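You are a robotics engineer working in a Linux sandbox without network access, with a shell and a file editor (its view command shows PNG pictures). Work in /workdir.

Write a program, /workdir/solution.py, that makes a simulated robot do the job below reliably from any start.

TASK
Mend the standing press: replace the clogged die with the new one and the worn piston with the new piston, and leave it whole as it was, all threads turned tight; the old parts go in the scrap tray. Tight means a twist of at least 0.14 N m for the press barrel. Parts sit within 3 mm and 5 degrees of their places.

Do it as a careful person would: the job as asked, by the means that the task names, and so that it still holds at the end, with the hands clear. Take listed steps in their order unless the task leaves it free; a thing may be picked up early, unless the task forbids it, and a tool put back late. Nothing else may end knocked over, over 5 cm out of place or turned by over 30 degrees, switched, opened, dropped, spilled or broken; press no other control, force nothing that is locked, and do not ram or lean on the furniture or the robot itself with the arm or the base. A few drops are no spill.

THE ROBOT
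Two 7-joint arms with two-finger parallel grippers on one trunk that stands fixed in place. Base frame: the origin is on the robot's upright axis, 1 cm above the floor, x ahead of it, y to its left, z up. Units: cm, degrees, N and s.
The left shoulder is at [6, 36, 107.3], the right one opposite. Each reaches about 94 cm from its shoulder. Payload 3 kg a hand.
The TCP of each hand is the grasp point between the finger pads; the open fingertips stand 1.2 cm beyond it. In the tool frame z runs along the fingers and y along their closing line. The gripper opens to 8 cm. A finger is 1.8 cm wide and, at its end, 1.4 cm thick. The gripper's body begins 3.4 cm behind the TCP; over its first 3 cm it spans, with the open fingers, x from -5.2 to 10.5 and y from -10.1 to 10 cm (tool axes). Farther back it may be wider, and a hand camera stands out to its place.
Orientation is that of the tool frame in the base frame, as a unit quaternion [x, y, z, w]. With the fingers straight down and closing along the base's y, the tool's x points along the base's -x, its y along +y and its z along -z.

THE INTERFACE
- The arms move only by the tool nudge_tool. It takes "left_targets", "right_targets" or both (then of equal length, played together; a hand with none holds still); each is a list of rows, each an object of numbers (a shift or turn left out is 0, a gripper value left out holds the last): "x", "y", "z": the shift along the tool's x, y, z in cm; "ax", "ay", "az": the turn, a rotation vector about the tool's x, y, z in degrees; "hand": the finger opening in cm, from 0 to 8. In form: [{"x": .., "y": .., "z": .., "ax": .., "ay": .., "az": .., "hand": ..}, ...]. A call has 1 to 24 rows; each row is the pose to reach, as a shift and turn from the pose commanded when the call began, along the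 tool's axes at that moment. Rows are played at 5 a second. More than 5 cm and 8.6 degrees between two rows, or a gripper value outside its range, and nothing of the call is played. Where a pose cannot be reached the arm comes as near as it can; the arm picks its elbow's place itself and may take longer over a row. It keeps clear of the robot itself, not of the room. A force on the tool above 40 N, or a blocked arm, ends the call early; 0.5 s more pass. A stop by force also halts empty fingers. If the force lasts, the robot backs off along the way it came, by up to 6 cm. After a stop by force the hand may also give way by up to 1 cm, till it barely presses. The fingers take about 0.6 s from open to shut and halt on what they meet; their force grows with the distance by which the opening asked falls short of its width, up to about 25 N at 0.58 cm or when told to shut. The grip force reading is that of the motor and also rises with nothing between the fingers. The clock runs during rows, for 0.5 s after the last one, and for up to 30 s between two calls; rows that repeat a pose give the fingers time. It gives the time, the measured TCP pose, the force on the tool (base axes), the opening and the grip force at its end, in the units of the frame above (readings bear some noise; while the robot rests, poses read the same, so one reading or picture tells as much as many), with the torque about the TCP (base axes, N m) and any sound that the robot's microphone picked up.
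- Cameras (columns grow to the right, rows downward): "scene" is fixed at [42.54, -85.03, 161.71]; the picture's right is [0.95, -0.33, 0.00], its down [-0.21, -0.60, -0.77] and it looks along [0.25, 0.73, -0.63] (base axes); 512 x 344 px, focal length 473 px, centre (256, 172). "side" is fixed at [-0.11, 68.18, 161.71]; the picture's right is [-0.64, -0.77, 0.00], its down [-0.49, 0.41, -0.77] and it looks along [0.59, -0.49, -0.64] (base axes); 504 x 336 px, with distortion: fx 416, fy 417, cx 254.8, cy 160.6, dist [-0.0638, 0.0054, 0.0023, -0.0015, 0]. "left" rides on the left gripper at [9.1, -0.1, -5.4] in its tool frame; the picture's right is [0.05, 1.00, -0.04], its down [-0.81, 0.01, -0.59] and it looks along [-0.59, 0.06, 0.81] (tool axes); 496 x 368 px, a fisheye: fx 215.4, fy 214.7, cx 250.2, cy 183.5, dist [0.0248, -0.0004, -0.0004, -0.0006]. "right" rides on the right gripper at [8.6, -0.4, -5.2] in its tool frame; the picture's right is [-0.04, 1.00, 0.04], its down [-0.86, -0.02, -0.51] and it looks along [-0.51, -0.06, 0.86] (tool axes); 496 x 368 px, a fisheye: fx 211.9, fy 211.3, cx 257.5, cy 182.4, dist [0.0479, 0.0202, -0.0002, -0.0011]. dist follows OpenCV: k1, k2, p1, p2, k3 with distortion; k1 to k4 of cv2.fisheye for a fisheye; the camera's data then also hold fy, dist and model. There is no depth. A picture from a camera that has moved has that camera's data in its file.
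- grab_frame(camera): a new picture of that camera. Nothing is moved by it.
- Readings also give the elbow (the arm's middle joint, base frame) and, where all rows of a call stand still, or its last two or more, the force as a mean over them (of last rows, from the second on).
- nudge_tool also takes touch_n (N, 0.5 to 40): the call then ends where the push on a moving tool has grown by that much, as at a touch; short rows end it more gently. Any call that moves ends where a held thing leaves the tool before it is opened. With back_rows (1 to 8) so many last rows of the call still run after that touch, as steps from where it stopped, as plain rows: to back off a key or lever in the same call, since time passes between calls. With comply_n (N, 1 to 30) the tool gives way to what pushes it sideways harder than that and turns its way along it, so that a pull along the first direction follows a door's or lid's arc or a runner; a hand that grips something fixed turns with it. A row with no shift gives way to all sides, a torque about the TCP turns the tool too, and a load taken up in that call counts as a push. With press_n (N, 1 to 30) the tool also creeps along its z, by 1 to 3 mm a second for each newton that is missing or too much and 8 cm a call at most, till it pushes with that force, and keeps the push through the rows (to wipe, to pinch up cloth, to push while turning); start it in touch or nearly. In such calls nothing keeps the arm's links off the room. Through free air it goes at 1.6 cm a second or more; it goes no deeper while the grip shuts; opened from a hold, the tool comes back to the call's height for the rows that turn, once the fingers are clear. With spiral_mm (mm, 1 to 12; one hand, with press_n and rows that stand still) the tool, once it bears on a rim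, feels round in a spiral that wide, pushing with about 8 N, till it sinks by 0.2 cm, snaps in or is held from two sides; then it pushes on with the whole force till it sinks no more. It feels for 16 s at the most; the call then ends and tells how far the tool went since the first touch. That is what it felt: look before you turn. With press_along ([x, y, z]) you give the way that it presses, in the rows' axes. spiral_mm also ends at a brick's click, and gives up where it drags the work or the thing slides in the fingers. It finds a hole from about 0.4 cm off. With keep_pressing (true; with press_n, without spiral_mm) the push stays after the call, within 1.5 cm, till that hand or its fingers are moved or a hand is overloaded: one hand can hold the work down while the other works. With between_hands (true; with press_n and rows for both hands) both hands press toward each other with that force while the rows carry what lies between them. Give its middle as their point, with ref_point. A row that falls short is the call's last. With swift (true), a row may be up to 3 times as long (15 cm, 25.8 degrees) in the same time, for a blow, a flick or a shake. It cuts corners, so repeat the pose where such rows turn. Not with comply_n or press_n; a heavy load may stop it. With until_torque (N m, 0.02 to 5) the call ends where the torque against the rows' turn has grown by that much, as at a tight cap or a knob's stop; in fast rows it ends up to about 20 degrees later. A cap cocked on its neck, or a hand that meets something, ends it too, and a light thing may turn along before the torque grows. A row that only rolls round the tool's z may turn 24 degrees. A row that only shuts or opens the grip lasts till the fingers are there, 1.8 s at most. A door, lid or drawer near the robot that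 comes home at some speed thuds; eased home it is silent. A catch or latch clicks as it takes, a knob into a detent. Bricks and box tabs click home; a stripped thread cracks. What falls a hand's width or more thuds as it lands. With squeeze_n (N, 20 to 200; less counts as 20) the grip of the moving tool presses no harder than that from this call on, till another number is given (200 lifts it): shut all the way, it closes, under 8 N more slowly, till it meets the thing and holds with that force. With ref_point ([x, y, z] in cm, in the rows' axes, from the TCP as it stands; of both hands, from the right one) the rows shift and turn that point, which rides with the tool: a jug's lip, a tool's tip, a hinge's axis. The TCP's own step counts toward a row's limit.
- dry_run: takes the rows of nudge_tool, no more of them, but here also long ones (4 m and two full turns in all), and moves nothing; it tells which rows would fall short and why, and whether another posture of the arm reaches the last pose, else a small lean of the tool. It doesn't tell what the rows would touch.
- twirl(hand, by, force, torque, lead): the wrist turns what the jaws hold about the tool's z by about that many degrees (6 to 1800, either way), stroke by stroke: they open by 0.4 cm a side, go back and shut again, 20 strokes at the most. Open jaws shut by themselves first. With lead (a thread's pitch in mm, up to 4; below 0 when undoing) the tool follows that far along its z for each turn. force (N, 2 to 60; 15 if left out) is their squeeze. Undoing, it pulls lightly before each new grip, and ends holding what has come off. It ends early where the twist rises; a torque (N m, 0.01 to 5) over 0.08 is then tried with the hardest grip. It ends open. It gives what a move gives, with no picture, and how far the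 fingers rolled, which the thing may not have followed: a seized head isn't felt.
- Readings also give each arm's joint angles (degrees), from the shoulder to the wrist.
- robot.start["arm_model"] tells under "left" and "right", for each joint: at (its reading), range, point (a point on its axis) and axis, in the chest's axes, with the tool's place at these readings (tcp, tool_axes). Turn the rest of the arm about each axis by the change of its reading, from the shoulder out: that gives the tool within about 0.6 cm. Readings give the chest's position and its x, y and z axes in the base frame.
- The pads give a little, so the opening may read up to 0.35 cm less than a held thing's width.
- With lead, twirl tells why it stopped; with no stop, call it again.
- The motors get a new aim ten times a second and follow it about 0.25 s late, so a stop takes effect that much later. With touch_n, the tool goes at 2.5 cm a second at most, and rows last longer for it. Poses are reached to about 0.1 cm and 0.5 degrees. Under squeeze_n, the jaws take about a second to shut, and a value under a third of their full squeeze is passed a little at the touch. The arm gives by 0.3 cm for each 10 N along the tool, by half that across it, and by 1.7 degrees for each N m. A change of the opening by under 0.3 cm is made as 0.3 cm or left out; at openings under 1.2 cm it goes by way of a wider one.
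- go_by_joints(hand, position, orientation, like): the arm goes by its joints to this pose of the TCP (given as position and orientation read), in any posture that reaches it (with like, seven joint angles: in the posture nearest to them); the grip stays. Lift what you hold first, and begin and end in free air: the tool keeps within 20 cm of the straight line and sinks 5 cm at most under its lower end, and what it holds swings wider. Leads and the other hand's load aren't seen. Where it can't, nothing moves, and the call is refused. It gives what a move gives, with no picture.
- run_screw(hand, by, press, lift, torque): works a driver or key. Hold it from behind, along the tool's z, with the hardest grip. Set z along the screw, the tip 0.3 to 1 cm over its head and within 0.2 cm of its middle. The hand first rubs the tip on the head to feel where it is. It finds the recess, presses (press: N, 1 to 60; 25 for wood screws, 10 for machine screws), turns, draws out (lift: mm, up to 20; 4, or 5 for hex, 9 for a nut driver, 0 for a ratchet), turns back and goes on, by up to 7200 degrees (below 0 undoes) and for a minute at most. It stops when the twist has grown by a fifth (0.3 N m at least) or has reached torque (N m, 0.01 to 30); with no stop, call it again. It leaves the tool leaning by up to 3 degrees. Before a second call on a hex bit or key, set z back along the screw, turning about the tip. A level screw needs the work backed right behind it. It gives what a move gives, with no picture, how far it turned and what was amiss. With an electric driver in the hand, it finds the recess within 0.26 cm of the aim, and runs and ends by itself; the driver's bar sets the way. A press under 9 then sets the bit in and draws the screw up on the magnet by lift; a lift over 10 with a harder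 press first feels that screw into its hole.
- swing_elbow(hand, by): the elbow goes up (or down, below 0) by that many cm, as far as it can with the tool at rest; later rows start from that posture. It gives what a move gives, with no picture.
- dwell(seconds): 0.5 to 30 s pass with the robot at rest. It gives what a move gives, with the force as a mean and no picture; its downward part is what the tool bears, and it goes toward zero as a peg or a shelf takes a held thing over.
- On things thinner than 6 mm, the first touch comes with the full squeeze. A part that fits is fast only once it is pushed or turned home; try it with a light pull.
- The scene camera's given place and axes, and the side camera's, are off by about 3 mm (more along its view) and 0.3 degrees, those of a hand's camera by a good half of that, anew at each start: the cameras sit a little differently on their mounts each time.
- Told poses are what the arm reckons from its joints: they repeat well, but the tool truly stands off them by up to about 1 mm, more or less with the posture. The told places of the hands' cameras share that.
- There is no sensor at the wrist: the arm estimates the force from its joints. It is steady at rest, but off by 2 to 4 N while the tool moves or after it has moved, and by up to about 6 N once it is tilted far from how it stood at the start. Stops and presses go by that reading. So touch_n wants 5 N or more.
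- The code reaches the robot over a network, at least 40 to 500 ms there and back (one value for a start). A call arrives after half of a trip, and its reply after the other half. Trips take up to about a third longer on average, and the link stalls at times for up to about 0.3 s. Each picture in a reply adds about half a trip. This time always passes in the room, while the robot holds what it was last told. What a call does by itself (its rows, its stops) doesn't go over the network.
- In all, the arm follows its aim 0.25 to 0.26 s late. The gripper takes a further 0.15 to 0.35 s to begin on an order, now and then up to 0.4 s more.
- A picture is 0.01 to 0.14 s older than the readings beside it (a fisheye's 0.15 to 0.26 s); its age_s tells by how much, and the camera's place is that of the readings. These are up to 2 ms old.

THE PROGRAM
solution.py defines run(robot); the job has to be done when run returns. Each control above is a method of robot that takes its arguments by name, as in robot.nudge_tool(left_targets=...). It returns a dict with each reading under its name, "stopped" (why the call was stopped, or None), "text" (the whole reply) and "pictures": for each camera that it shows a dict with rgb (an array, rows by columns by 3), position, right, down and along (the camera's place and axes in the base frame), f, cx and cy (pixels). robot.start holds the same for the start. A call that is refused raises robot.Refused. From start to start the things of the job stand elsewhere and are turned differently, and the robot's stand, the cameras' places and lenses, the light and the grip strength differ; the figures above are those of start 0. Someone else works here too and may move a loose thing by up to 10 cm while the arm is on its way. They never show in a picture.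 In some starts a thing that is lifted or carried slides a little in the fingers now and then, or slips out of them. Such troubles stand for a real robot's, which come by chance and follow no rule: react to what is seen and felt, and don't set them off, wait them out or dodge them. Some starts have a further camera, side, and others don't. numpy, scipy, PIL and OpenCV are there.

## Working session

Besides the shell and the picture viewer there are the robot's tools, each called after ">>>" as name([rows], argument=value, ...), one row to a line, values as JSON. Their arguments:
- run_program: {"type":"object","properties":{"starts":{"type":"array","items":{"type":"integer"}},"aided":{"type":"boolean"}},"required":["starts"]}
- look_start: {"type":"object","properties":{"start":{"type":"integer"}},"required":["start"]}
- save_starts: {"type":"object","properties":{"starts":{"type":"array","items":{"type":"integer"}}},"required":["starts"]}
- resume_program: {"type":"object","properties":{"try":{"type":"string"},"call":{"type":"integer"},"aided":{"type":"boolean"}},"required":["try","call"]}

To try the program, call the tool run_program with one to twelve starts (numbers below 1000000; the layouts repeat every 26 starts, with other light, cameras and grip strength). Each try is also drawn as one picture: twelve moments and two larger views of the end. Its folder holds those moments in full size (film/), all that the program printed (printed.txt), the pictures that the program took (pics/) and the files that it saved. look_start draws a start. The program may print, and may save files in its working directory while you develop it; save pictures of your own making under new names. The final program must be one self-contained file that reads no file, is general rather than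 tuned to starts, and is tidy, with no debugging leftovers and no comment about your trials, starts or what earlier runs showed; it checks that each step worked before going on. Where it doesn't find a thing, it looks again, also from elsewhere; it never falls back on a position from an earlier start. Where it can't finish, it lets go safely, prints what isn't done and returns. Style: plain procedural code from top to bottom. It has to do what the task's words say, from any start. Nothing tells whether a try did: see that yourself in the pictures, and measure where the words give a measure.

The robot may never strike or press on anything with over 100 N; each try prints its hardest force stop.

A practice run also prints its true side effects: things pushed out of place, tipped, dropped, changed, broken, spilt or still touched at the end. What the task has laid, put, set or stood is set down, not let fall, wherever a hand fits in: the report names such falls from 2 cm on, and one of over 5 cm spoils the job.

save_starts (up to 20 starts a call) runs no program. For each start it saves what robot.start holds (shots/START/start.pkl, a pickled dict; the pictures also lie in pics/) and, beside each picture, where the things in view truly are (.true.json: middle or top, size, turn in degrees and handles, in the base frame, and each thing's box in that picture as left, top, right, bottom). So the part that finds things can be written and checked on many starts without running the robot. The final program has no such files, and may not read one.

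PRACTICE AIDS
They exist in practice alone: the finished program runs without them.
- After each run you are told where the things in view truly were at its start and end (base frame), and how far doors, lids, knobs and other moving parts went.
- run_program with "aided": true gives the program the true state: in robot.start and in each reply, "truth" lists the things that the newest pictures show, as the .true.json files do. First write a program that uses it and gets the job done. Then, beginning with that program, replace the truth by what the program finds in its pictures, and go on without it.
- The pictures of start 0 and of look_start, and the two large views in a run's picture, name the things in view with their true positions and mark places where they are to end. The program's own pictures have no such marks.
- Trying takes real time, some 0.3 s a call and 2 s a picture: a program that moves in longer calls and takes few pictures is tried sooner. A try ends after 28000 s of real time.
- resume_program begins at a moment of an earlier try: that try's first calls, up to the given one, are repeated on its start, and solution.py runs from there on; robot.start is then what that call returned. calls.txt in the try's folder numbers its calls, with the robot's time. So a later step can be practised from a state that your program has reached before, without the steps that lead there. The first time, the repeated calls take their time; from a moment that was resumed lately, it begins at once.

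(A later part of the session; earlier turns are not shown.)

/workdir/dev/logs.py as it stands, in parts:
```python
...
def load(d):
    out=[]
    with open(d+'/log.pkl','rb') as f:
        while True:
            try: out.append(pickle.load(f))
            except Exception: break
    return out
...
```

```bash
cd /workdir && cmp solution.py dev/final_038.py && echo same && wc -l solution.py && ls runs | tail -15 && grep -n "open(\|pickle\|truth\|imwrite\|\.save" solution.py
```

```text
same
1952 solution.py
037_start317
037_start320
038_start299
038_start300
038_start301
038_start302
038_start303
038_start304
038_start305
038_start306
038_start307
038_start309
038_start310
038_start311
x63_start63
```

View /workdir/runs/038_start304/film.png

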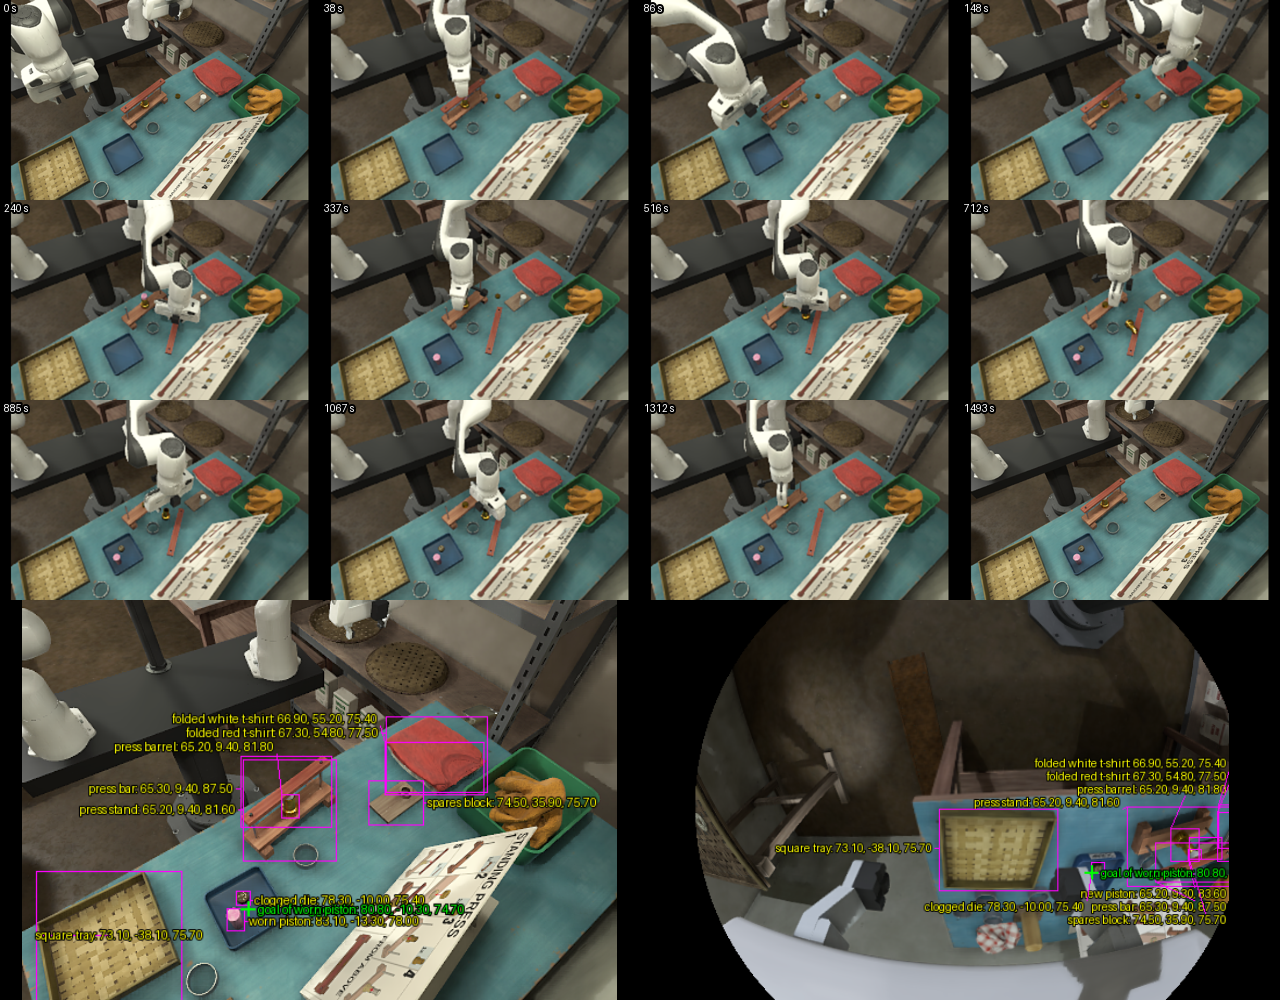

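>>> run_program(starts=[312,314,316,318,319,321,322,323,324,334,339,341])

```text
start 312: the program ran to its end; ended at 1017 s after 542 calls; force stops 0; side effects: none; picture: runs/039_start312/film.png
truly, at the start (base frame, cm): press stand middle [66.0, 9.6, 80.5], turned -87.0 degrees; new die middle [80.2, 30.3, 74.9], turned -109.0 degrees; new piston middle [67.2, 27.4, 76.4], turned -162.0 degrees; press bar middle [66.0, 9.6, 86.7], turned -87.0 degrees; press barrel middle [66.0, 9.6, 80.8], turned -87.0 degrees; worn piston middle [66.0, 9.6, 82.7], turned -87.0 degrees; scrap tray top [71.0, -13.9, 73.5], turned -90.0 degrees; scrap tray middle [71.0, -13.9, 74.6], turned -90.0 degrees; square tray middle [73.0, -36.6, 74.4], turned -85.0 degrees; folded red t-shirt middle [68.3, 54.2, 76.2], turned -84.0 degrees; spares block middle [76.3, 31.9, 74.4], turned -88.0 degrees; metal ring mould middle [90.2, -20.0, 74.0], turned -152.0 degrees; metal ring mould middle [77.0, 6.4, 74.0], turned -95.0 degrees; folded white t-shirt middle [68.0, 54.5, 74.1], turned -87.0 degrees
truly, at the end (base frame, cm): press stand middle [65.9, 9.7, 80.5], turned -89.0 degrees; new die middle [65.9, 9.7, 78.6], turned -128.0 degrees; new piston middle [65.9, 9.7, 82.7], turned 119.0 degrees; press bar middle [65.9, 9.6, 86.7], turned -89.0 degrees; press barrel middle [65.9, 9.7, 80.8], turned -120.0 degrees; clogged die middle [75.2, -13.9, 74.2], turned -120.0 degrees; worn piston middle [67.7, -11.1, 76.9], turned -100.0 degrees; scrap tray top [71.0, -13.9, 73.5], turned -90.0 degrees; folded red t-shirt middle [68.3, 54.2, 76.2], turned -84.0 degrees; folded white t-shirt middle [68.0, 54.5, 74.1], turned -87.0 degrees; square tray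 middle [73.0, -36.6, 74.4], turned -85.0 degrees
The barrel is tight: it held against 0.39 N m.
The press is mended.

start 314: the program ran to its end; ended at 1475 s after 753 calls; force stops 0; side effects: none; picture: runs/039_start314/film.png
truly, at the start (base frame, cm): press stand middle [62.3, 14.1, 81.8], turned -68.0 degrees; new die middle [65.5, 36.5, 76.0], turned 169.0 degrees; new piston middle [76.2, 41.7, 75.5], turned 92.0 degrees; press bar middle [62.3, 14.1, 88.1], turned -68.0 degrees; press barrel middle [62.3, 14.1, 82.1], turned -68.0 degrees; worn piston middle [62.3, 14.1, 83.9], turned -68.0 degrees; scrap tray top [82.2, -4.7, 74.5], turned -92.0 degrees; spares block middle [68.5, 35.2, 75.5], turned -90.0 degrees; folded red t-shirt middle [61.5, 59.8, 77.2], turned -77.0 degrees; folded white t-shirt middle [61.1, 60.1, 75.1], turned -79.0 degrees
truly, at the end (base frame, cm): press stand middle [62.5, 14.3, 81.8], turned -68.0 degrees; new piston middle [62.5, 14.3, 83.9], turned -35.0 degrees; press bar middle [62.6, 14.3, 88.1], turned -68.0 degrees; press barrel middle [62.5, 14.3, 82.0], turned 1.0 degrees; clogged die middle [79.3, -4.1, 75.2], turned 52.0 degrees; worn piston middle [84.1, -7.5, 78.0], turned -100.0 degrees; scrap tray top [82.2, -4.7, 74.5], turned -92.0 degrees; folded red t-shirt middle [61.5, 59.8, 77.2], turned -77.0 degrees; folded white t-shirt middle [61.1, 60.1, 75.1], turned -79.0 degrees; spares block middle [68.5, 35.2, 75.5], turned -90.0 degrees
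The barrel is tight: it held against 0.20 N m.
install new piston: the wrist can't get to the new piston that way
install new piston: the wrist can't get to the new piston that way
The press is mended.

start 316: the program ran to its end; ended at 1033 s after 620 calls; force stops 0; side effects: none; picture: runs/039_start316/film.png
truly, at the start (base frame, cm): press stand middle [67.3, 14.2, 81.0], turned -96.0 degrees; new die middle [86.9, 29.4, 74.2], turned 13.0 degrees; new piston middle [87.4, 18.5, 74.8], turned 72.0 degrees; press bar middle [67.3, 14.2, 87.3], turned -96.0 degrees; press barrel middle [67.3, 14.2, 81.4], turned 151.0 degrees; worn piston middle [67.3, 14.2, 83.2], turned -96.0 degrees; scrap tray top [77.8, -21.1, 73.9], turned -99.0 degrees; folded red t-shirt middle [81.3, 46.0, 76.6], turned -99.0 degrees; folded white t-shirt middle [81.1, 46.4, 74.5], turned -101.0 degrees; spares block middle [80.4, 25.4, 74.8], turned -100.0 degrees; metal ring mould middle [77.5, -2.5, 74.4], turned -109.0 degrees
truly, at the end (base frame, cm): press stand middle [67.4, 14.3, 81.0], turned -97.0 degrees; new die middle [67.4, 14.4, 79.1], turned -3.0 degrees; new piston middle [67.4, 14.3, 83.2], turned -28.0 degrees; press bar middle [67.3, 14.4, 87.3], turned -97.0 degrees; press barrel middle [67.4, 14.3, 81.3], turned -135.0 degrees; clogged die middle [80.7, -21.0, 74.6], turned -150.0 degrees; worn piston middle [74.7, -16.7, 77.3], turned -110.0 degrees; scrap tray top [77.8, -21.1, 73.9], turned -99.0 degrees; square tray middle [62.7, -43.0, 74.9], turned -100.0 degrees
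The barrel is tight: it held against 0.31 N m.
The press is mended.

start 318: the program ran to its end; ended at 1006 s after 601 calls; force stops 0; side effects: none; picture: runs/039_start318/film.png
truly, at the start (base frame, cm): press stand middle [60.8, 7.2, 80.8], turned -75.0 degrees; new die middle [66.6, 32.0, 75.3], turned 127.0 degrees; new piston middle [71.5, 35.0, 78.0], turned -1.0 degrees; press bar middle [60.8, 7.2, 86.9], turned -75.0 degrees; press barrel middle [60.8, 7.2, 81.3], turned -97.0 degrees; worn piston middle [60.8, 7.2, 82.9], turned -75.0 degrees; scrap tray top [78.5, -10.2, 73.9], turned -63.0 degrees; spares block middle [67.9, 35.2, 74.8], turned -74.0 degrees; folded red t-shirt middle [62.4, 53.8, 76.6], turned -79.0 degrees; scrap tray middle [78.5, -10.2, 75.0], turned -63.0 degrees; folded white t-shirt middle [62.0, 54.1, 74.5], turned -82.0 degrees; metal ring mould middle [75.2, 6.9, 74.6], turned -90.0 degrees; leaflet middle [94.3, 15.0, 85.8], turned -78.0 degrees
truly, at the end (base frame, cm): press stand middle [60.8, 7.2, 80.8], turned -76.0 degrees; new die middle [60.9, 7.2, 78.9], turned -159.0 degrees; new piston middle [60.9, 7.2, 82.9], turned -27.0 degrees; press bar middle [60.8, 7.2, 86.9], turned -76.0 degrees; press barrel middle [60.8, 7.2, 81.1], turned 71.0 degrees; clogged die middle [76.9, -7.8, 74.6], turned -11.0 degrees; worn piston middle [76.7, -14.8, 77.3], turned -90.0 degrees; scrap tray top [78.5, -10.2, 73.9], turned -63.0 degrees; folded red t-shirt middle [62.4, 53.8, 76.6], turned -79.0 degrees; folded white t-shirt middle [62.0, 54.1, 74.5], turned -82.0 degrees; spares block middle [67.9, 35.2, 74.8], turned -74.0 degrees; square tray middle [75.4, -39.2, 74.8], turned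 -78.0 degrees
unscrew barrel: lifting the barrel was stopped (stopped in row 7 (left hand): the held thing left the tool; the commanded pose is now the measured one)
The barrel is tight: it held against 0.35 N m.
The press is mended.

start 319: the program ran to its end; ended at 908 s after 540 calls; force stops 0; side effects: none; picture: runs/039_start319/film.png
truly, at the start (base frame, cm): press stand middle [64.0, 0.5, 81.2], turned -96.0 degrees; new die middle [72.9, 17.8, 74.4], turned 34.0 degrees; new piston middle [71.1, 26.4, 77.1], turned 135.0 degrees; press bar middle [64.0, 0.5, 87.3], turned -96.0 degrees; press barrel middle [64.0, 0.5, 81.5], turned -96.0 degrees; worn piston middle [64.0, 0.5, 83.3], turned -96.0 degrees; scrap tray top [68.5, -22.6, 74.2], turned -96.0 degrees; scrap tray middle [68.5, -22.6, 75.3], turned -96.0 degrees; square tray middle [68.1, -44.0, 75.1], turned -92.0 degrees; spares block middle [81.3, 21.7, 75.1], turned -50.0 degrees; metal ring mould middle [77.2, -1.8, 74.8], turned -101.0 degrees
truly, at the end (base frame, cm): press stand middle [64.2, 0.4, 81.2], turned -96.0 degrees; new die middle [64.3, 0.4, 79.2], turned 94.0 degrees; new piston middle [64.3, 0.4, 83.3], turned 109.0 degrees; press bar middle [64.2, 0.4, 87.3], turned -96.0 degrees; press barrel middle [64.2, 0.4, 81.4], turned -103.0 degrees; clogged die middle [70.7, -22.6, 74.9], turned 171.0 degrees; worn piston middle [65.8, -21.2, 77.6], turned -108.0 degrees; scrap tray top [68.5, -22.6, 74.2], turned -96.0 degrees; square tray middle [68.1, -44.0, 75.1], turned -92.0 degrees; folded red t-shirt middle [74.4, 46.7, 76.9], turned -91.0 degrees; folded white t-shirt middle [74.1, 47.1, 74.8], turned -94.0 degrees
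The barrel is tight: it held against 0.24 N m.
The press is mended.

start 321: the program ran to its end; ended at 1218 s after 633 calls; force stops 0; side effects: none; picture: runs/039_start321/film.png
truly, at the start (base frame, cm): press stand middle [66.5, -0.9, 81.5], turned -107.0 degrees; new die middle [76.3, 25.4, 74.0], turned 68.0 degrees; new piston middle [86.1, 24.4, 78.3], turned 81.0 degrees; press bar middle [66.5, -0.9, 88.4], turned -107.0 degrees; press barrel middle [66.5, -0.9, 81.8], turned -107.0 degrees; worn piston middle [66.5, -0.9, 83.9], turned -107.0 degrees; scrap tray top [67.6, -26.0, 73.6], turned -103.0 degrees; scrap tray middle [67.6, -26.0, 74.5], turned -103.0 degrees; square tray middle [60.2, -47.7, 74.5], turned -110.0 degrees; metal ring mould middle [81.2, -35.7, 74.2], turned 152.0 degrees; metal ring mould middle [76.5, -6.9, 74.2], turned -112.0 degrees
truly, at the end (base frame, cm): press stand middle [66.7, -1.0, 81.5], turned -107.0 degrees; new die middle [66.7, -0.9, 79.3], turned 102.0 degrees; new piston middle [66.7, -0.9, 83.9], turned 64.0 degrees; press bar middle [66.7, -0.9, 88.4], turned -107.0 degrees; press barrel middle [66.7, -1.0, 81.8], turned 49.0 degrees; clogged die middle [70.8, -26.5, 74.3], turned -161.0 degrees; worn piston middle [64.7, -22.7, 77.4], turned -120.0 degrees; scrap tray top [67.6, -26.0, 73.6], turned -103.0 degrees; square tray middle [60.2, -47.7, 74.5], turned -110.0 degrees; scrap tray middle [67.6, -26.0, 74.5], turned -103.0 degrees
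install new die: not seen in place: new die
The barrel is tight: it held against 0.24 N m.
The press is mended.

start 322: the program ran to its end; ended at 1176 s after 622 calls; force stops 0; side effects: none; picture: runs/039_start322/film.png
truly, at the start (base frame, cm): press stand middle [69.0, 19.7, 81.2], turned -85.0 degrees; new die middle [69.1, 41.0, 75.2], turned -151.0 degrees; new piston middle [78.9, 45.5, 74.6], turned 95.0 degrees; press bar middle [69.0, 19.7, 87.9], turned -85.0 degrees; press barrel middle [69.0, 19.7, 81.5], turned -85.0 degrees; worn piston middle [69.0, 19.7, 83.5], turned -85.0 degrees; scrap tray top [80.3, -2.3, 73.6], turned -67.0 degrees; spares block middle [70.3, 43.5, 74.6], turned -85.0 degrees; folded red t-shirt middle [61.5, 63.9, 76.3], turned -75.0 degrees; folded white t-shirt middle [61.2, 64.2, 74.2], turned -77.0 degrees; scrap tray middle [80.3, -2.3, 74.5], turned -67.0 degrees
truly, at the end (base frame, cm): press stand middle [69.1, 19.7, 81.2], turned -85.0 degrees; new die middle [69.1, 19.8, 79.1], turned -105.0 degrees; new piston middle [69.2, 19.8, 83.5], turned 51.0 degrees; press bar middle [69.1, 19.7, 87.9], turned -85.0 degrees; press barrel middle [69.1, 19.7, 81.5], turned -9.0 degrees; clogged die middle [78.6, -2.8, 74.3], turned -12.0 degrees; worn piston middle [82.9, 2.4, 77.2], turned -100.0 degrees; scrap tray top [80.3, -2.3, 73.6], turned -67.0 degrees; folded red t-shirt middle [61.5, 63.9, 76.3], turned -75.0 degrees; folded white t-shirt middle [61.2, 64.2, 74.2], turned -77.0 degrees; spares block middle [70.3, 43.5, 74.6], turned -85.0 degrees
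tighten barrel: not seen in place: barrel
The barrel is tight: it held against 0.36 N m.
The press is mended.

start 323: the program ran to its end; ended at 1252 s after 649 calls; force stops 0; side effects: none; picture: runs/039_start323/film.png
truly, at the start (base frame, cm): press stand middle [71.3, 9.1, 81.4], turned -83.0 degrees; new die middle [78.9, 29.8, 75.2], turned 17.0 degrees; new piston middle [70.5, 36.8, 78.2], turned 48.0 degrees; press bar middle [71.3, 9.1, 88.1], turned -83.0 degrees; press barrel middle [71.3, 9.1, 81.7], turned -83.0 degrees; worn piston middle [71.3, 9.1, 83.7], turned -83.0 degrees; scrap tray top [88.2, -7.0, 73.6], turned -78.0 degrees; spares block middle [74.4, 34.9, 74.7], turned -80.0 degrees; square tray middle [80.1, -33.9, 74.5], turned -81.0 degrees; scrap tray middle [88.2, -7.0, 74.6], turned -78.0 degrees
truly, at the end (base frame, cm): press stand middle [71.4, 9.2, 81.4], turned -83.0 degrees; new die middle [71.4, 9.3, 79.2], turned 44.0 degrees; new piston middle [71.3, 9.3, 83.7], turned 35.0 degrees; press bar middle [71.4, 9.2, 88.1], turned -83.0 degrees; press barrel middle [71.4, 9.2, 81.6], turned 148.0 degrees; clogged die middle [84.4, -8.5, 74.3], turned -120.0 degrees; worn piston middle [89.2, -10.2, 77.3], turned -110.0 degrees; scrap tray top [88.2, -7.0, 73.6], turned -78.0 degrees; folded red t-shirt middle [69.4, 56.4, 76.3], turned -80.0 degrees; folded white t-shirt middle [69.1, 56.7, 74.2], turned -83.0 degrees
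The barrel is tight: it held against 0.23 N m.
install bar: lifting the bar was stopped (stopped in row 7 (left hand): the held thing left the tool; the commanded pose is now the measured one)
The press is mended.

start 324: the program ran to its end; ended at 978 s after 607 calls; force stops 0; side effects: none; picture: runs/039_start324/film.png
truly, at the start (base frame, cm): press stand middle [63.5, 0.9, 81.2], turned -90.0 degrees; new die middle [66.1, 18.5, 73.9], turned 27.0 degrees; new piston middle [74.9, 29.2, 78.1], turned -160.0 degrees; press bar middle [63.5, 0.9, 87.9], turned -90.0 degrees; press barrel middle [63.5, 0.9, 81.5], turned -90.0 degrees; worn piston middle [63.5, 0.9, 83.5], turned -90.0 degrees; scrap tray top [73.1, -23.0, 73.5], turned -93.0 degrees; scrap tray middle [73.1, -23.0, 74.6], turned -93.0 degrees; spares block middle [72.2, 26.7, 74.6], turned -78.0 degrees
truly, at the end (base frame, cm): press stand middle [63.6, 0.8, 81.2], turned -90.0 degrees; new piston middle [63.6, 0.8, 83.5], turned 167.0 degrees; press bar middle [63.6, 0.8, 87.9], turned -90.0 degrees; press barrel middle [63.6, 0.8, 81.5], turned -49.0 degrees; clogged die middle [73.0, -20.7, 74.3], turned -60.0 degrees; worn piston middle [70.1, -25.1, 77.2], turned -104.0 degrees; scrap tray top [73.1, -23.0, 73.5], turned -93.0 degrees; folded red t-shirt middle [66.7, 46.6, 76.2], turned -85.0 degrees; folded white t-shirt middle [66.4, 47.0, 74.2], turned -87.0 degrees; square tray middle [70.4, -45.8, 74.5], turned -83.0 degrees
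install new die: not seen in place: new die
The barrel is tight: it held against 0.22 N m.
The press is mended.

start 334: the program ran to its end; ended at 1286 s after 684 calls; force stops 0; side effects: none; picture: runs/039_start334/film.png
truly, at the start (base frame, cm): press stand middle [68.5, -7.5, 81.1], turned -91.0 degrees; new die middle [83.9, 20.7, 75.2], turned 136.0 degrees; new piston middle [72.8, 14.1, 74.6], turned 119.0 degrees; press bar middle [68.5, -7.5, 87.5], turned -91.0 degrees; press barrel middle [68.5, -7.5, 81.4], turned -91.0 degrees; worn piston middle [68.5, -7.5, 83.3], turned -91.0 degrees; scrap tray top [82.4, -26.6, 73.7], turned -97.0 degrees; spares block middle [81.5, 16.7, 74.7], turned -73.0 degrees; folded red t-shirt middle [78.9, 38.6, 76.4], turned -91.0 degrees; folded white t-shirt middle [78.6, 38.9, 74.3], turned -94.0 degrees
truly, at the end (base frame, cm): press stand middle [68.6, -7.4, 81.1], turned -92.0 degrees; new die middle [68.6, -7.4, 79.0], turned 36.0 degrees; new piston middle [68.6, -7.4, 83.3], turned 17.0 degrees; press bar middle [68.6, -7.4, 87.5], turned -92.0 degrees; press barrel middle [68.6, -7.4, 81.4], turned -114.0 degrees; clogged die middle [84.1, -26.8, 74.4], turned 160.0 degrees; worn piston middle [79.4, -23.9, 77.2], turned -120.0 degrees; scrap tray top [82.4, -26.6, 73.7], turned -97.0 degrees; square tray middle [71.8, -53.4, 74.7], turned -95.0 degrees
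The barrel is tight: it held against 0.23 N m.
install new piston: the wrist can't get to the new piston that way
The press is mended.

start 339: the program ran to its end; ended at 1124 s after 608 calls; force stops 0; side effects: none; picture: runs/039_start339/film.png
truly, at the start (base frame, cm): press stand middle [72.2, 3.9, 81.6], turned -110.0 degrees; new die middle [81.9, 26.1, 74.5], turned -169.0 degrees; new piston middle [82.2, 32.2, 77.3], turned -56.0 degrees; press bar middle [72.2, 3.9, 88.1], turned -110.0 degrees; press barrel middle [72.2, 3.9, 81.9], turned -110.0 degrees; worn piston middle [72.2, 3.9, 83.8], turned -110.0 degrees; scrap tray top [71.7, -19.9, 74.1], turned -112.0 degrees; spares block middle [70.6, 27.9, 75.2], turned -84.0 degrees; scrap tray middle [71.7, -19.9, 75.1], turned -112.0 degrees; folded red t-shirt middle [73.2, 49.0, 76.9], turned -88.0 degrees; metal ring mould middle [86.3, -29.7, 74.7], turned 143.0 degrees; square tray middle [71.9, -45.1, 75.1], turned -87.0 degrees; folded white t-shirt middle [72.9, 49.3, 74.8], turned -90.0 degrees
truly, at the end (base frame, cm): press stand middle [72.3, 4.0, 81.6], turned -110.0 degrees; new die middle [72.3, 4.0, 79.5], turned -159.0 degrees; new piston middle [72.3, 4.0, 83.8], turned -80.0 degrees; press bar middle [72.3, 3.9, 88.1], turned -110.0 degrees; press barrel middle [72.3, 4.0, 81.9], turned -98.0 degrees; clogged die middle [75.1, -21.2, 74.8], turned 173.0 degrees; worn piston middle [68.0, -21.5, 77.7], turned -120.0 degrees; scrap tray top [71.7, -19.9, 74.1], turned -112.0 degrees; folded red t-shirt middle [73.2, 49.0, 76.9], turned -88.0 degrees; square tray middle [71.9, -45.1, 75.1], turned -87.0 degrees; folded white t-shirt middle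 [72.9, 49.3, 74.8], turned -90.0 degrees; spares block middle [70.6, 27.9, 75.2], turned -84.0 degrees
The barrel is tight: it held against 0.24 N m.
install new piston: the left hand stopped on its way (stopped in row 4 (left hand): the held thing left the tool; the commanded pose is now the measured one)
install bar: the left hand stopped on its way (stopped in row 3 (left hand): the held thing left the tool; the commanded pose is now the measured one)
The press is mended.

start 341: the program ran to its end; ended at 1183 s after 568 calls; force stops 0; side effects: none; picture: runs/039_start341/film.png
truly, at the start (base frame, cm): press stand middle [61.8, 12.0, 82.0], turned -89.0 degrees; new die middle [76.3, 37.9, 76.6], turned -23.0 degrees; new piston middle [69.0, 33.1, 78.1], turned 79.0 degrees; press bar middle [61.8, 12.0, 87.9], turned -89.0 degrees; press barrel middle [61.8, 12.0, 82.3], turned 129.0 degrees; worn piston middle [61.8, 12.0, 84.0], turned -89.0 degrees; scrap tray top [73.9, -9.1, 75.2], turned -89.0 degrees; scrap tray middle [73.9, -9.1, 76.2], turned -89.0 degrees; folded red t-shirt middle [65.9, 56.1, 77.9], turned -82.0 degrees; metal ring mould middle [76.2, 8.6, 75.9], turned -93.0 degrees; folded white t-shirt middle [65.6, 56.5, 75.9], turned -85.0 degrees; spares block middle [73.3, 37.1, 76.1], turned -70.0 degrees; square tray middle [74.3, -35.5, 76.1], turned -84.0 degrees; metal ring mould middle [89.7, -18.0, 75.9], turned -157.0 degrees
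truly, at the end (base frame, cm): press stand middle [61.9, 12.1, 82.0], turned -89.0 degrees; new die middle [61.9, 12.1, 80.1], turned -43.0 degrees; new piston middle [61.9, 12.1, 84.0], turned 61.0 degrees; press bar middle [61.9, 12.1, 87.9], turned -89.0 degrees; press barrel middle [61.9, 12.1, 82.2], turned 13.0 degrees; clogged die middle [77.3, -9.1, 75.9], turned -130.0 degrees; worn piston middle [70.7, -7.6, 78.5], turned -110.0 degrees; scrap tray top [73.9, -9.1, 75.2], turned -89.0 degrees; folded red t-shirt middle [65.9, 56.1, 77.9], turned -82.0 degrees; folded white t-shirt middle [65.6, 56.5, 75.9], turned -85.0 degrees; spares block middle [73.3, 37.1, 76.1], turned -70.0 degrees; square tray middle [74.3, -35.5, 76.1], turned -84.0 degrees
put_aside bar: lifting the bar was stopped (stopped in row 8 (left hand): the held thing left the tool; the commanded pose is now the measured one)
The barrel is tight: it held against 0.23 N m.
The press is mended.
```

```bash
cd /workdir && for s in 314 324 339; do echo "== $s"; ls runs/039_start$s; cat runs/039_start$s/printed.txt; ls runs/039_start$s/pics | wc -l; done; ls runs/039_start314/pics | tail -30; head -5 runs/039_start314/calls.txt; grep -l -i "thud" runs/039_*/calls.txt runs/038_*/calls.txt; grep -i -H "left the tool" runs/038_*/printed.txt runs/039_*/printed.txt
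```

```text
== 314
calls.txt
film
film.png
pics
printed.txt
solution.py
The barrel is tight: it held against 0.20 N m.
install new piston: the wrist can't get to the new piston that way
install new piston: the wrist can't get to the new piston that way
The press is mended.
182
== 324
calls.txt
film
film.png
pics
printed.txt
solution.py
install new die: not seen in place: new die
The barrel is tight: it held against 0.22 N m.
The press is mended.
148
== 339
calls.txt
film
film.png
pics
printed.txt
solution.py
The barrel is tight: it held against 0.24 N m.
install new piston: the left hand stopped on its way (stopped in row 4 (left hand): the held thing left the tool; the commanded pose is now the measured one)
install bar: the left hand stopped on its way (stopped in row 3 (left hand): the held thing left the tool; the commanded pose is now the measured one)
The press is mended.
160
709_left.json
709_left.png
714_left.json
714_left.png
722_left.json
722_left.png
730_left.json
730_left.png
736_left.json
736_left.png
742_left.json
742_left.png
747_left.json
747_left.png
769_left.json
769_left.png
774_left.json
774_left.png
778_left.json
778_left.png
800_left.json
800_left.png
803_left.json
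803_left.png
806_left.json
806_left.png
809_left.json
809_left.png
812_left.json
812_left.png
1 2.5 s nudge_tool
2 3.9 s dwell
3 4.3 s grab_frame
4 6.6 s nudge_tool
5 8.0 s dwell
runs/038_start304/printed.txt:tighten barrel: the left hand stopped on its way (stopped in row 2 (left hand): the held thing left the tool; the commanded pose is now the measured one)
runs/039_start318/printed.txt:unscrew barrel: lifting the barrel was stopped (stopped in row 7 (left hand): the held thing left the tool; the commanded pose is now the measured one)
runs/039_start323/printed.txt:install bar: lifting the bar was stopped (stopped in row 7 (left hand): the held thing left the tool; the commanded pose is now the measured one)
runs/039_start339/printed.txt:install new piston: the left hand stopped on its way (stopped in row 4 (left hand): the held thing left the tool; the commanded pose is now the measured one)
runs/039_start339/printed.txt:install bar: the left hand stopped on its way (stopped in row 3 (left hand): the held thing left the tool; the commanded pose is now the measured one)
runs/039_start341/printed.txt:put_aside bar: lifting the bar was stopped (stopped in row 8 (left hand): the held thing left the tool; the commanded pose is now the measured one)
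```

View /workdir/runs/039_start314/film.png

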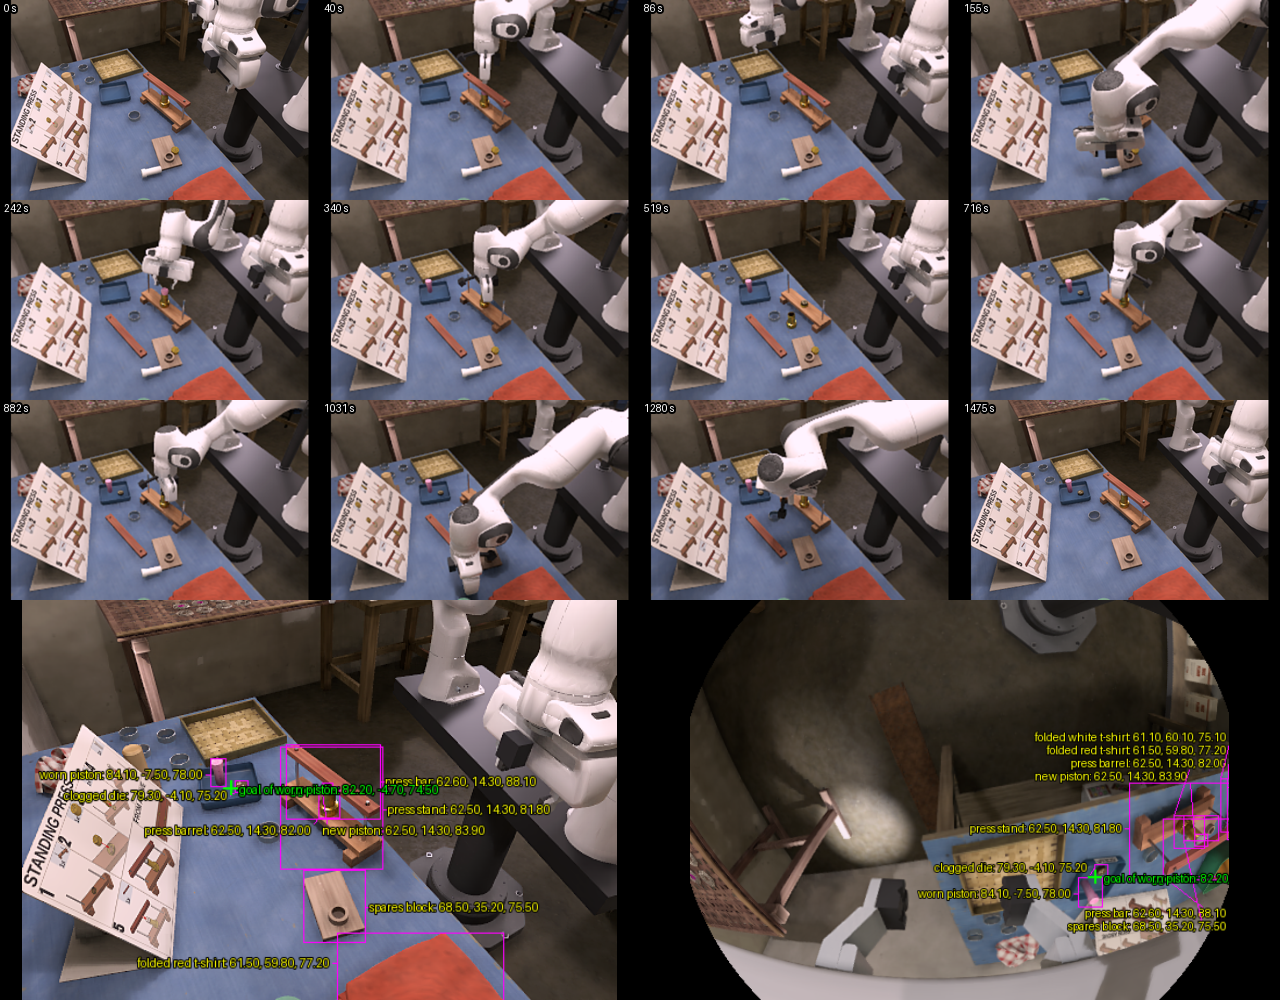

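View /workdir/runs/039_start324/film.png

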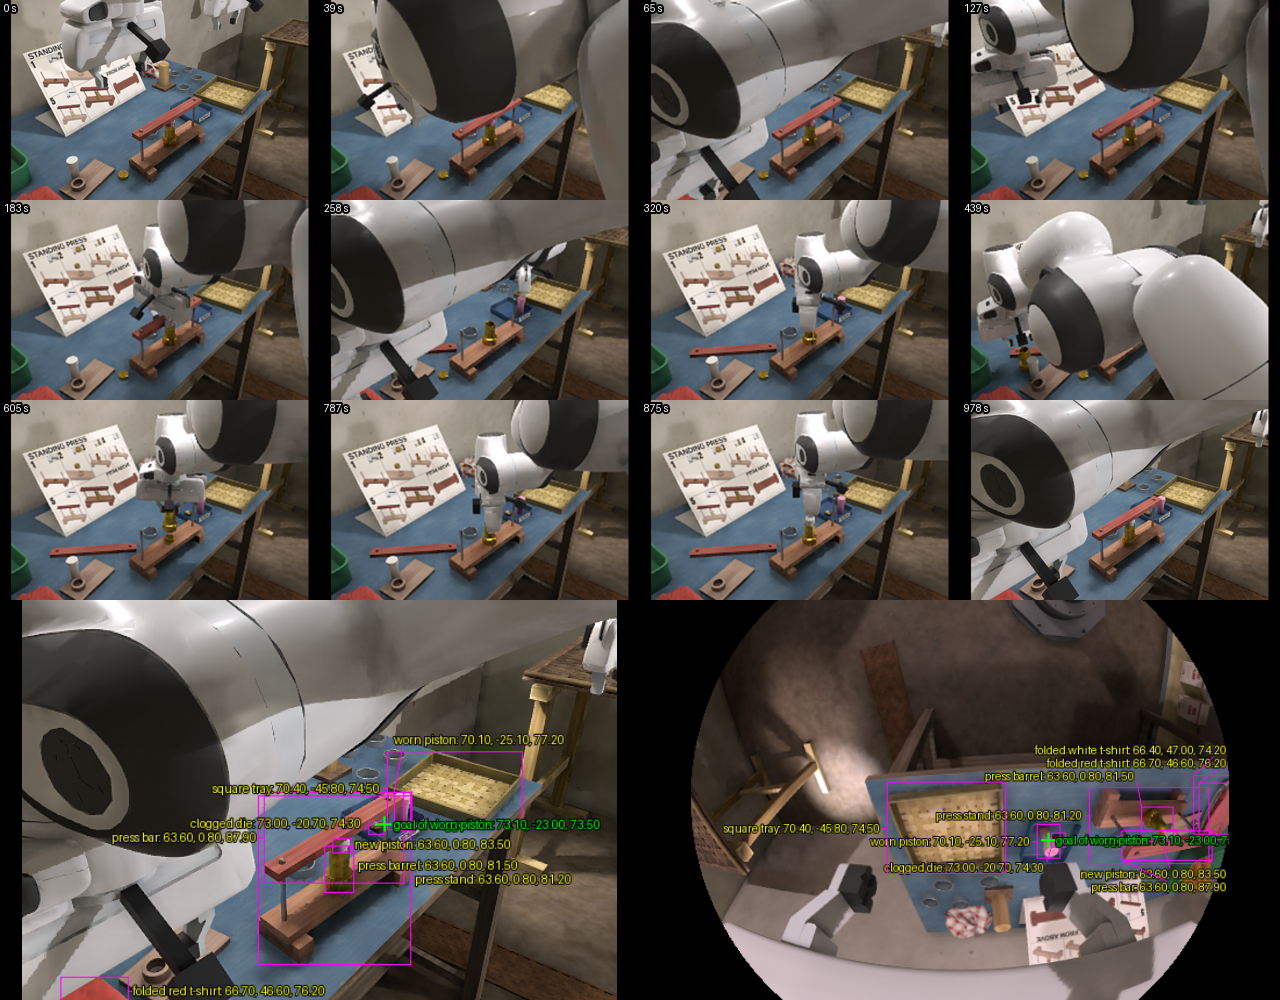

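View /workdir/runs/039_start339/film.png

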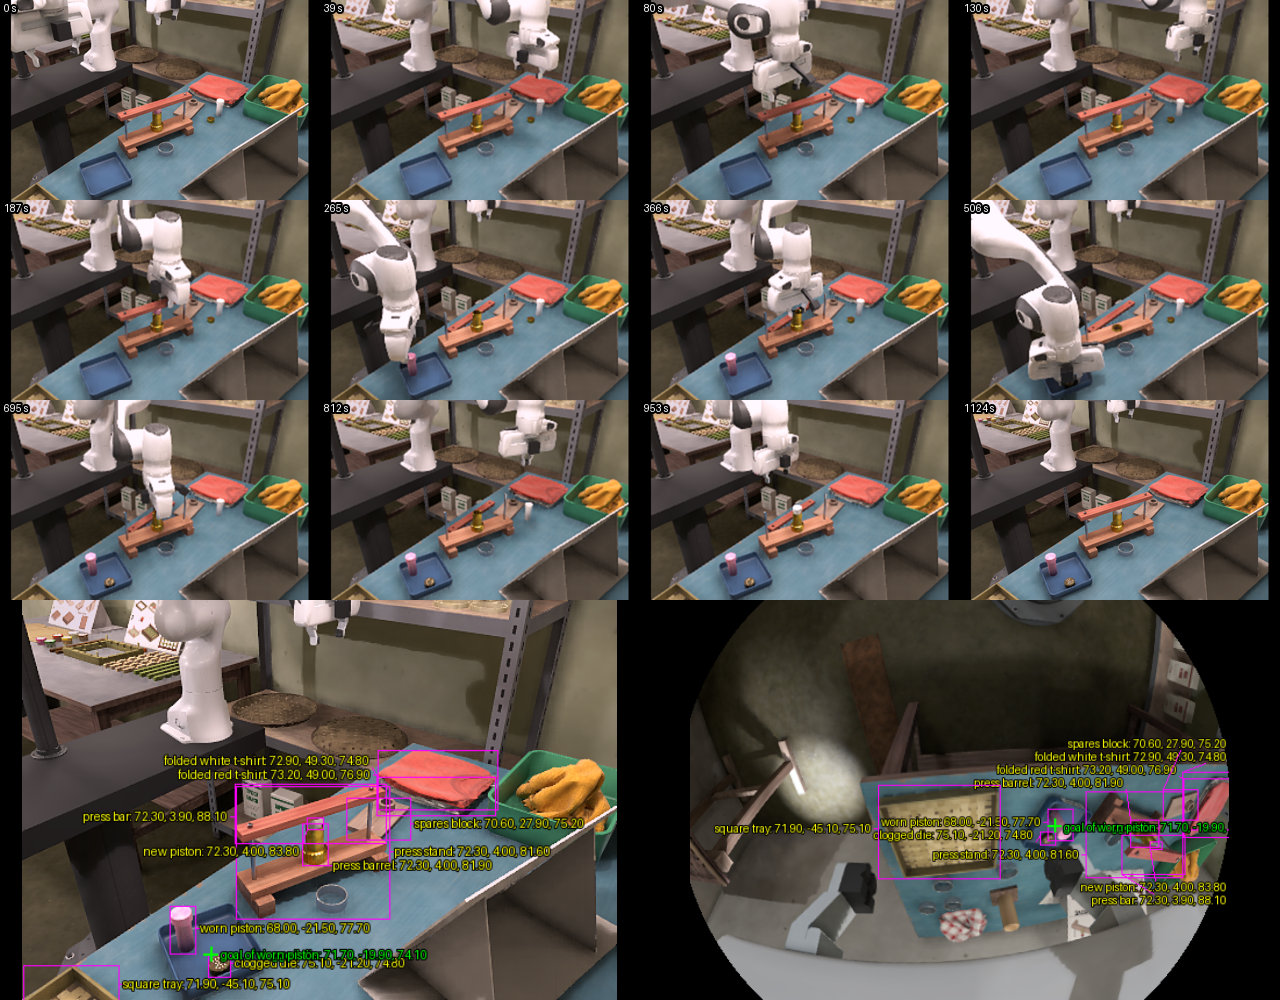

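```bash
cd /workdir && cat runs/039_start314/pics/709_left.json | head -c 900; echo; cat > dev/die_crops.py <<'EOF'
import json,glob,sys,numpy as np,cv2
from PIL import Image, ImageDraw
def crops(run,P):
    out=[]
    for j in sorted(glob.glob(run+'/pics/*.json')):
        if 'true' in j: continue
        if not ('left' in j.split('/')[-1] or 'right' in j.split('/')[-1]): continue
        c=json.load(open(j))
        d=np.array(P)-np.array(c['position'])
        x,y,z=d@np.array(c['right']),d@np.array(c['down']),d@np.array(c['along'])
        if z<=0 or np.linalg.norm(d)>24: continue
        r=np.hypot(x,y); th=np.arctan2(r,z); k=c['dist']
        if th>0.7: continue
        td=th*(1+k[0]*th**2+k[1]*th**4+k[2]*th**6+k[3]*th**8)
        u=c['cx']+c['f']*td*x/r; v=c['cy']+c.get('fy',c['f'])*td*y/r
        im=Image.open(j[:-5]+'.png').convert('RGB').crop((int(u-45),int(v-45),int(u+45),int(v+45))).resize((135,135),Image.LANCZOS)
        ImageDraw.Draw(im).text((2,2),j.split('/')[-1][:-5],fill=(255,255,0))
        out.append(im)
    return out
for s,P in ((314,(62.5,14.3,80.0)),(324,(63.6,0.8,79.4))):
    cs=crops(f'runs/039_start{s}',P)
    n=10; H=(len(cs)+n-1)//n
    sheet=Image.new('RGB',(135*n,135*H))
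    for i,c in enumerate(cs): sheet.paste(c,(135*(i%n),135*(i//n)))
    sheet.save(f'dev/diecheck_{s}.png'); print(s,len(cs))
EOF
python3 dev/die_crops.py
```

```text
{"position": [69.46, -4.87, 89.82], "right": [0.6902, -0.7237, -0.0073], "down": [-0.6979, -0.6628, -0.2715], "along": [0.1916, 0.1925, -0.9624], "f": 215.5, "cx": 247.8, "cy": 187.7, "fy": 214.9, "dist": [0.0258, 0.0211, 0.0026, -0.0006], "model": "fisheye", "age_s": 0.203}
314 30
324 24
```

View /workdir/dev/diecheck_314.png

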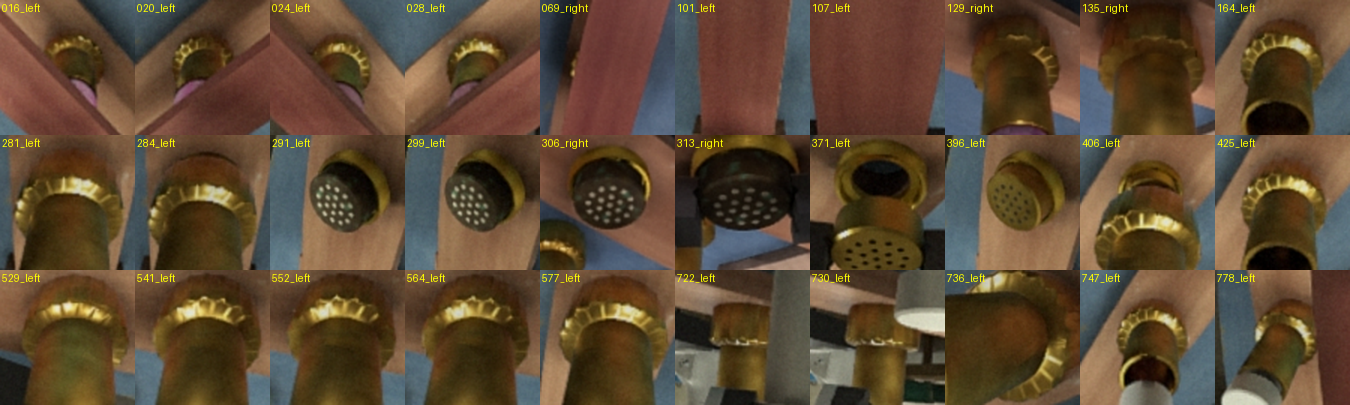

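View /workdir/dev/diecheck_324.png

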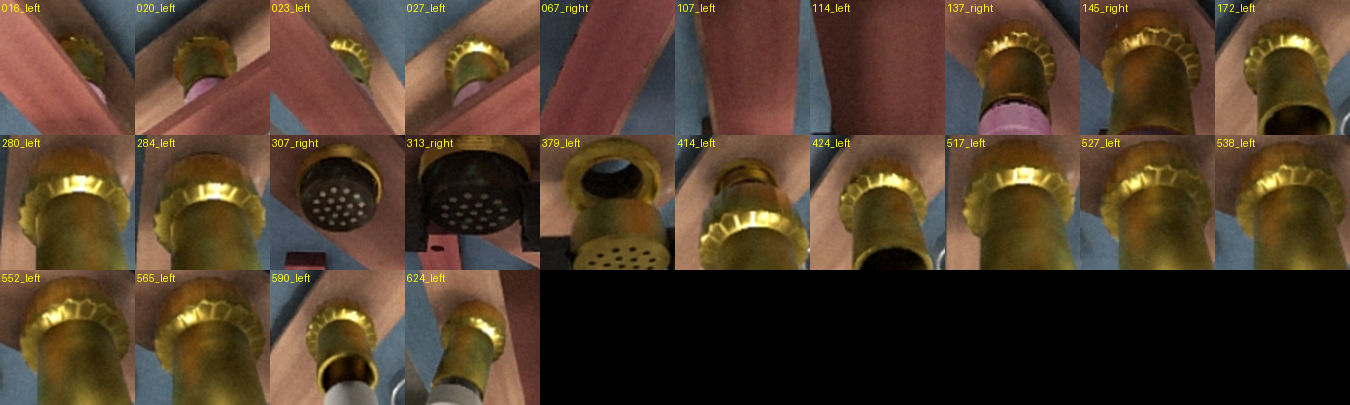

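>>> run_program(starts=[343,346])

```text
start 343: the program ran to its end; ended at 938 s after 563 calls; force stops 0; side effects: none; picture: runs/040_start343/film.png
truly, at the start (base frame, cm): press stand middle [66.4, -9.2, 81.6], turned -92.0 degrees; new die middle [74.5, 12.0, 76.0], turned -143.0 degrees; new piston middle [79.0, 16.5, 77.5], turned -170.0 degrees; press bar middle [66.4, -9.2, 87.6], turned -92.0 degrees; press barrel middle [66.4, -9.2, 81.8], turned -92.0 degrees; worn piston middle [66.4, -9.2, 83.6], turned -92.0 degrees; scrap tray top [76.9, -32.6, 74.6], turned -89.0 degrees; spares block middle [72.4, 14.4, 75.5], turned -95.0 degrees; folded red t-shirt middle [77.2, 35.4, 77.3], turned -96.0 degrees; metal ring mould middle [75.4, -13.2, 75.1], turned -107.0 degrees; folded white t-shirt middle [77.0, 35.8, 75.2], turned -99.0 degrees
truly, at the end (base frame, cm): press stand middle [66.6, -9.2, 81.6], turned -91.0 degrees; new die middle [66.6, -9.2, 79.6], turned -104.0 degrees; new piston middle [66.7, -9.2, 83.6], turned 168.0 degrees; press bar middle [66.7, -9.2, 87.6], turned -91.0 degrees; press barrel middle [66.6, -9.2, 81.8], turned -73.0 degrees; clogged die middle [73.6, -32.7, 75.3], turned -141.0 degrees; worn piston middle [80.1, -29.0, 77.9], turned -120.0 degrees; scrap tray top [76.9, -32.6, 74.6], turned -89.0 degrees; square tray middle [62.3, -54.3, 75.6], turned -98.0 degrees; folded red t-shirt middle [77.2, 35.4, 77.3], turned -96.0 degrees
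The barrel is tight: it held against 0.23 N m.
The press is mended.

start 346: the program ran to its end; ended at 1058 s after 566 calls; force stops 0; side effects: none; picture: runs/040_start346/film.png
truly, at the start (base frame, cm): press stand middle [68.7, 16.4, 81.6], turned -85.0 degrees; new die middle [71.1, 35.2, 76.2], turned -42.0 degrees; new piston middle [65.5, 40.1, 77.7], turned -17.0 degrees; press bar middle [68.7, 16.4, 87.6], turned -85.0 degrees; press barrel middle [68.7, 16.4, 81.9], turned -85.0 degrees; worn piston middle [68.7, 16.4, 83.7], turned -85.0 degrees; scrap tray top [79.9, -7.3, 74.9], turned -89.0 degrees; scrap tray middle [79.9, -7.3, 75.9], turned -89.0 degrees
truly, at the end (base frame, cm): press stand middle [68.7, 16.6, 81.6], turned -86.0 degrees; new die middle [68.7, 16.6, 79.8], turned 2.0 degrees; new piston middle [68.7, 16.7, 83.7], turned -24.0 degrees; press bar middle [68.7, 16.5, 87.6], turned -86.0 degrees; press barrel middle [68.7, 16.6, 81.9], turned -155.0 degrees; clogged die middle [78.2, -5.7, 75.5], turned 150.0 degrees; worn piston middle [83.8, -4.1, 78.1], turned -120.0 degrees; scrap tray top [79.9, -7.3, 74.9], turned -89.0 degrees; folded red t-shirt middle [64.4, 59.6, 77.5], turned -78.0 degrees; folded white t-shirt middle [64.0, 59.9, 75.5], turned -81.0 degrees; spares block middle [71.4, 39.0, 75.7], turned -98.0 degrees
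The barrel is tight: it held against 0.24 N m.
The press is mended.
```

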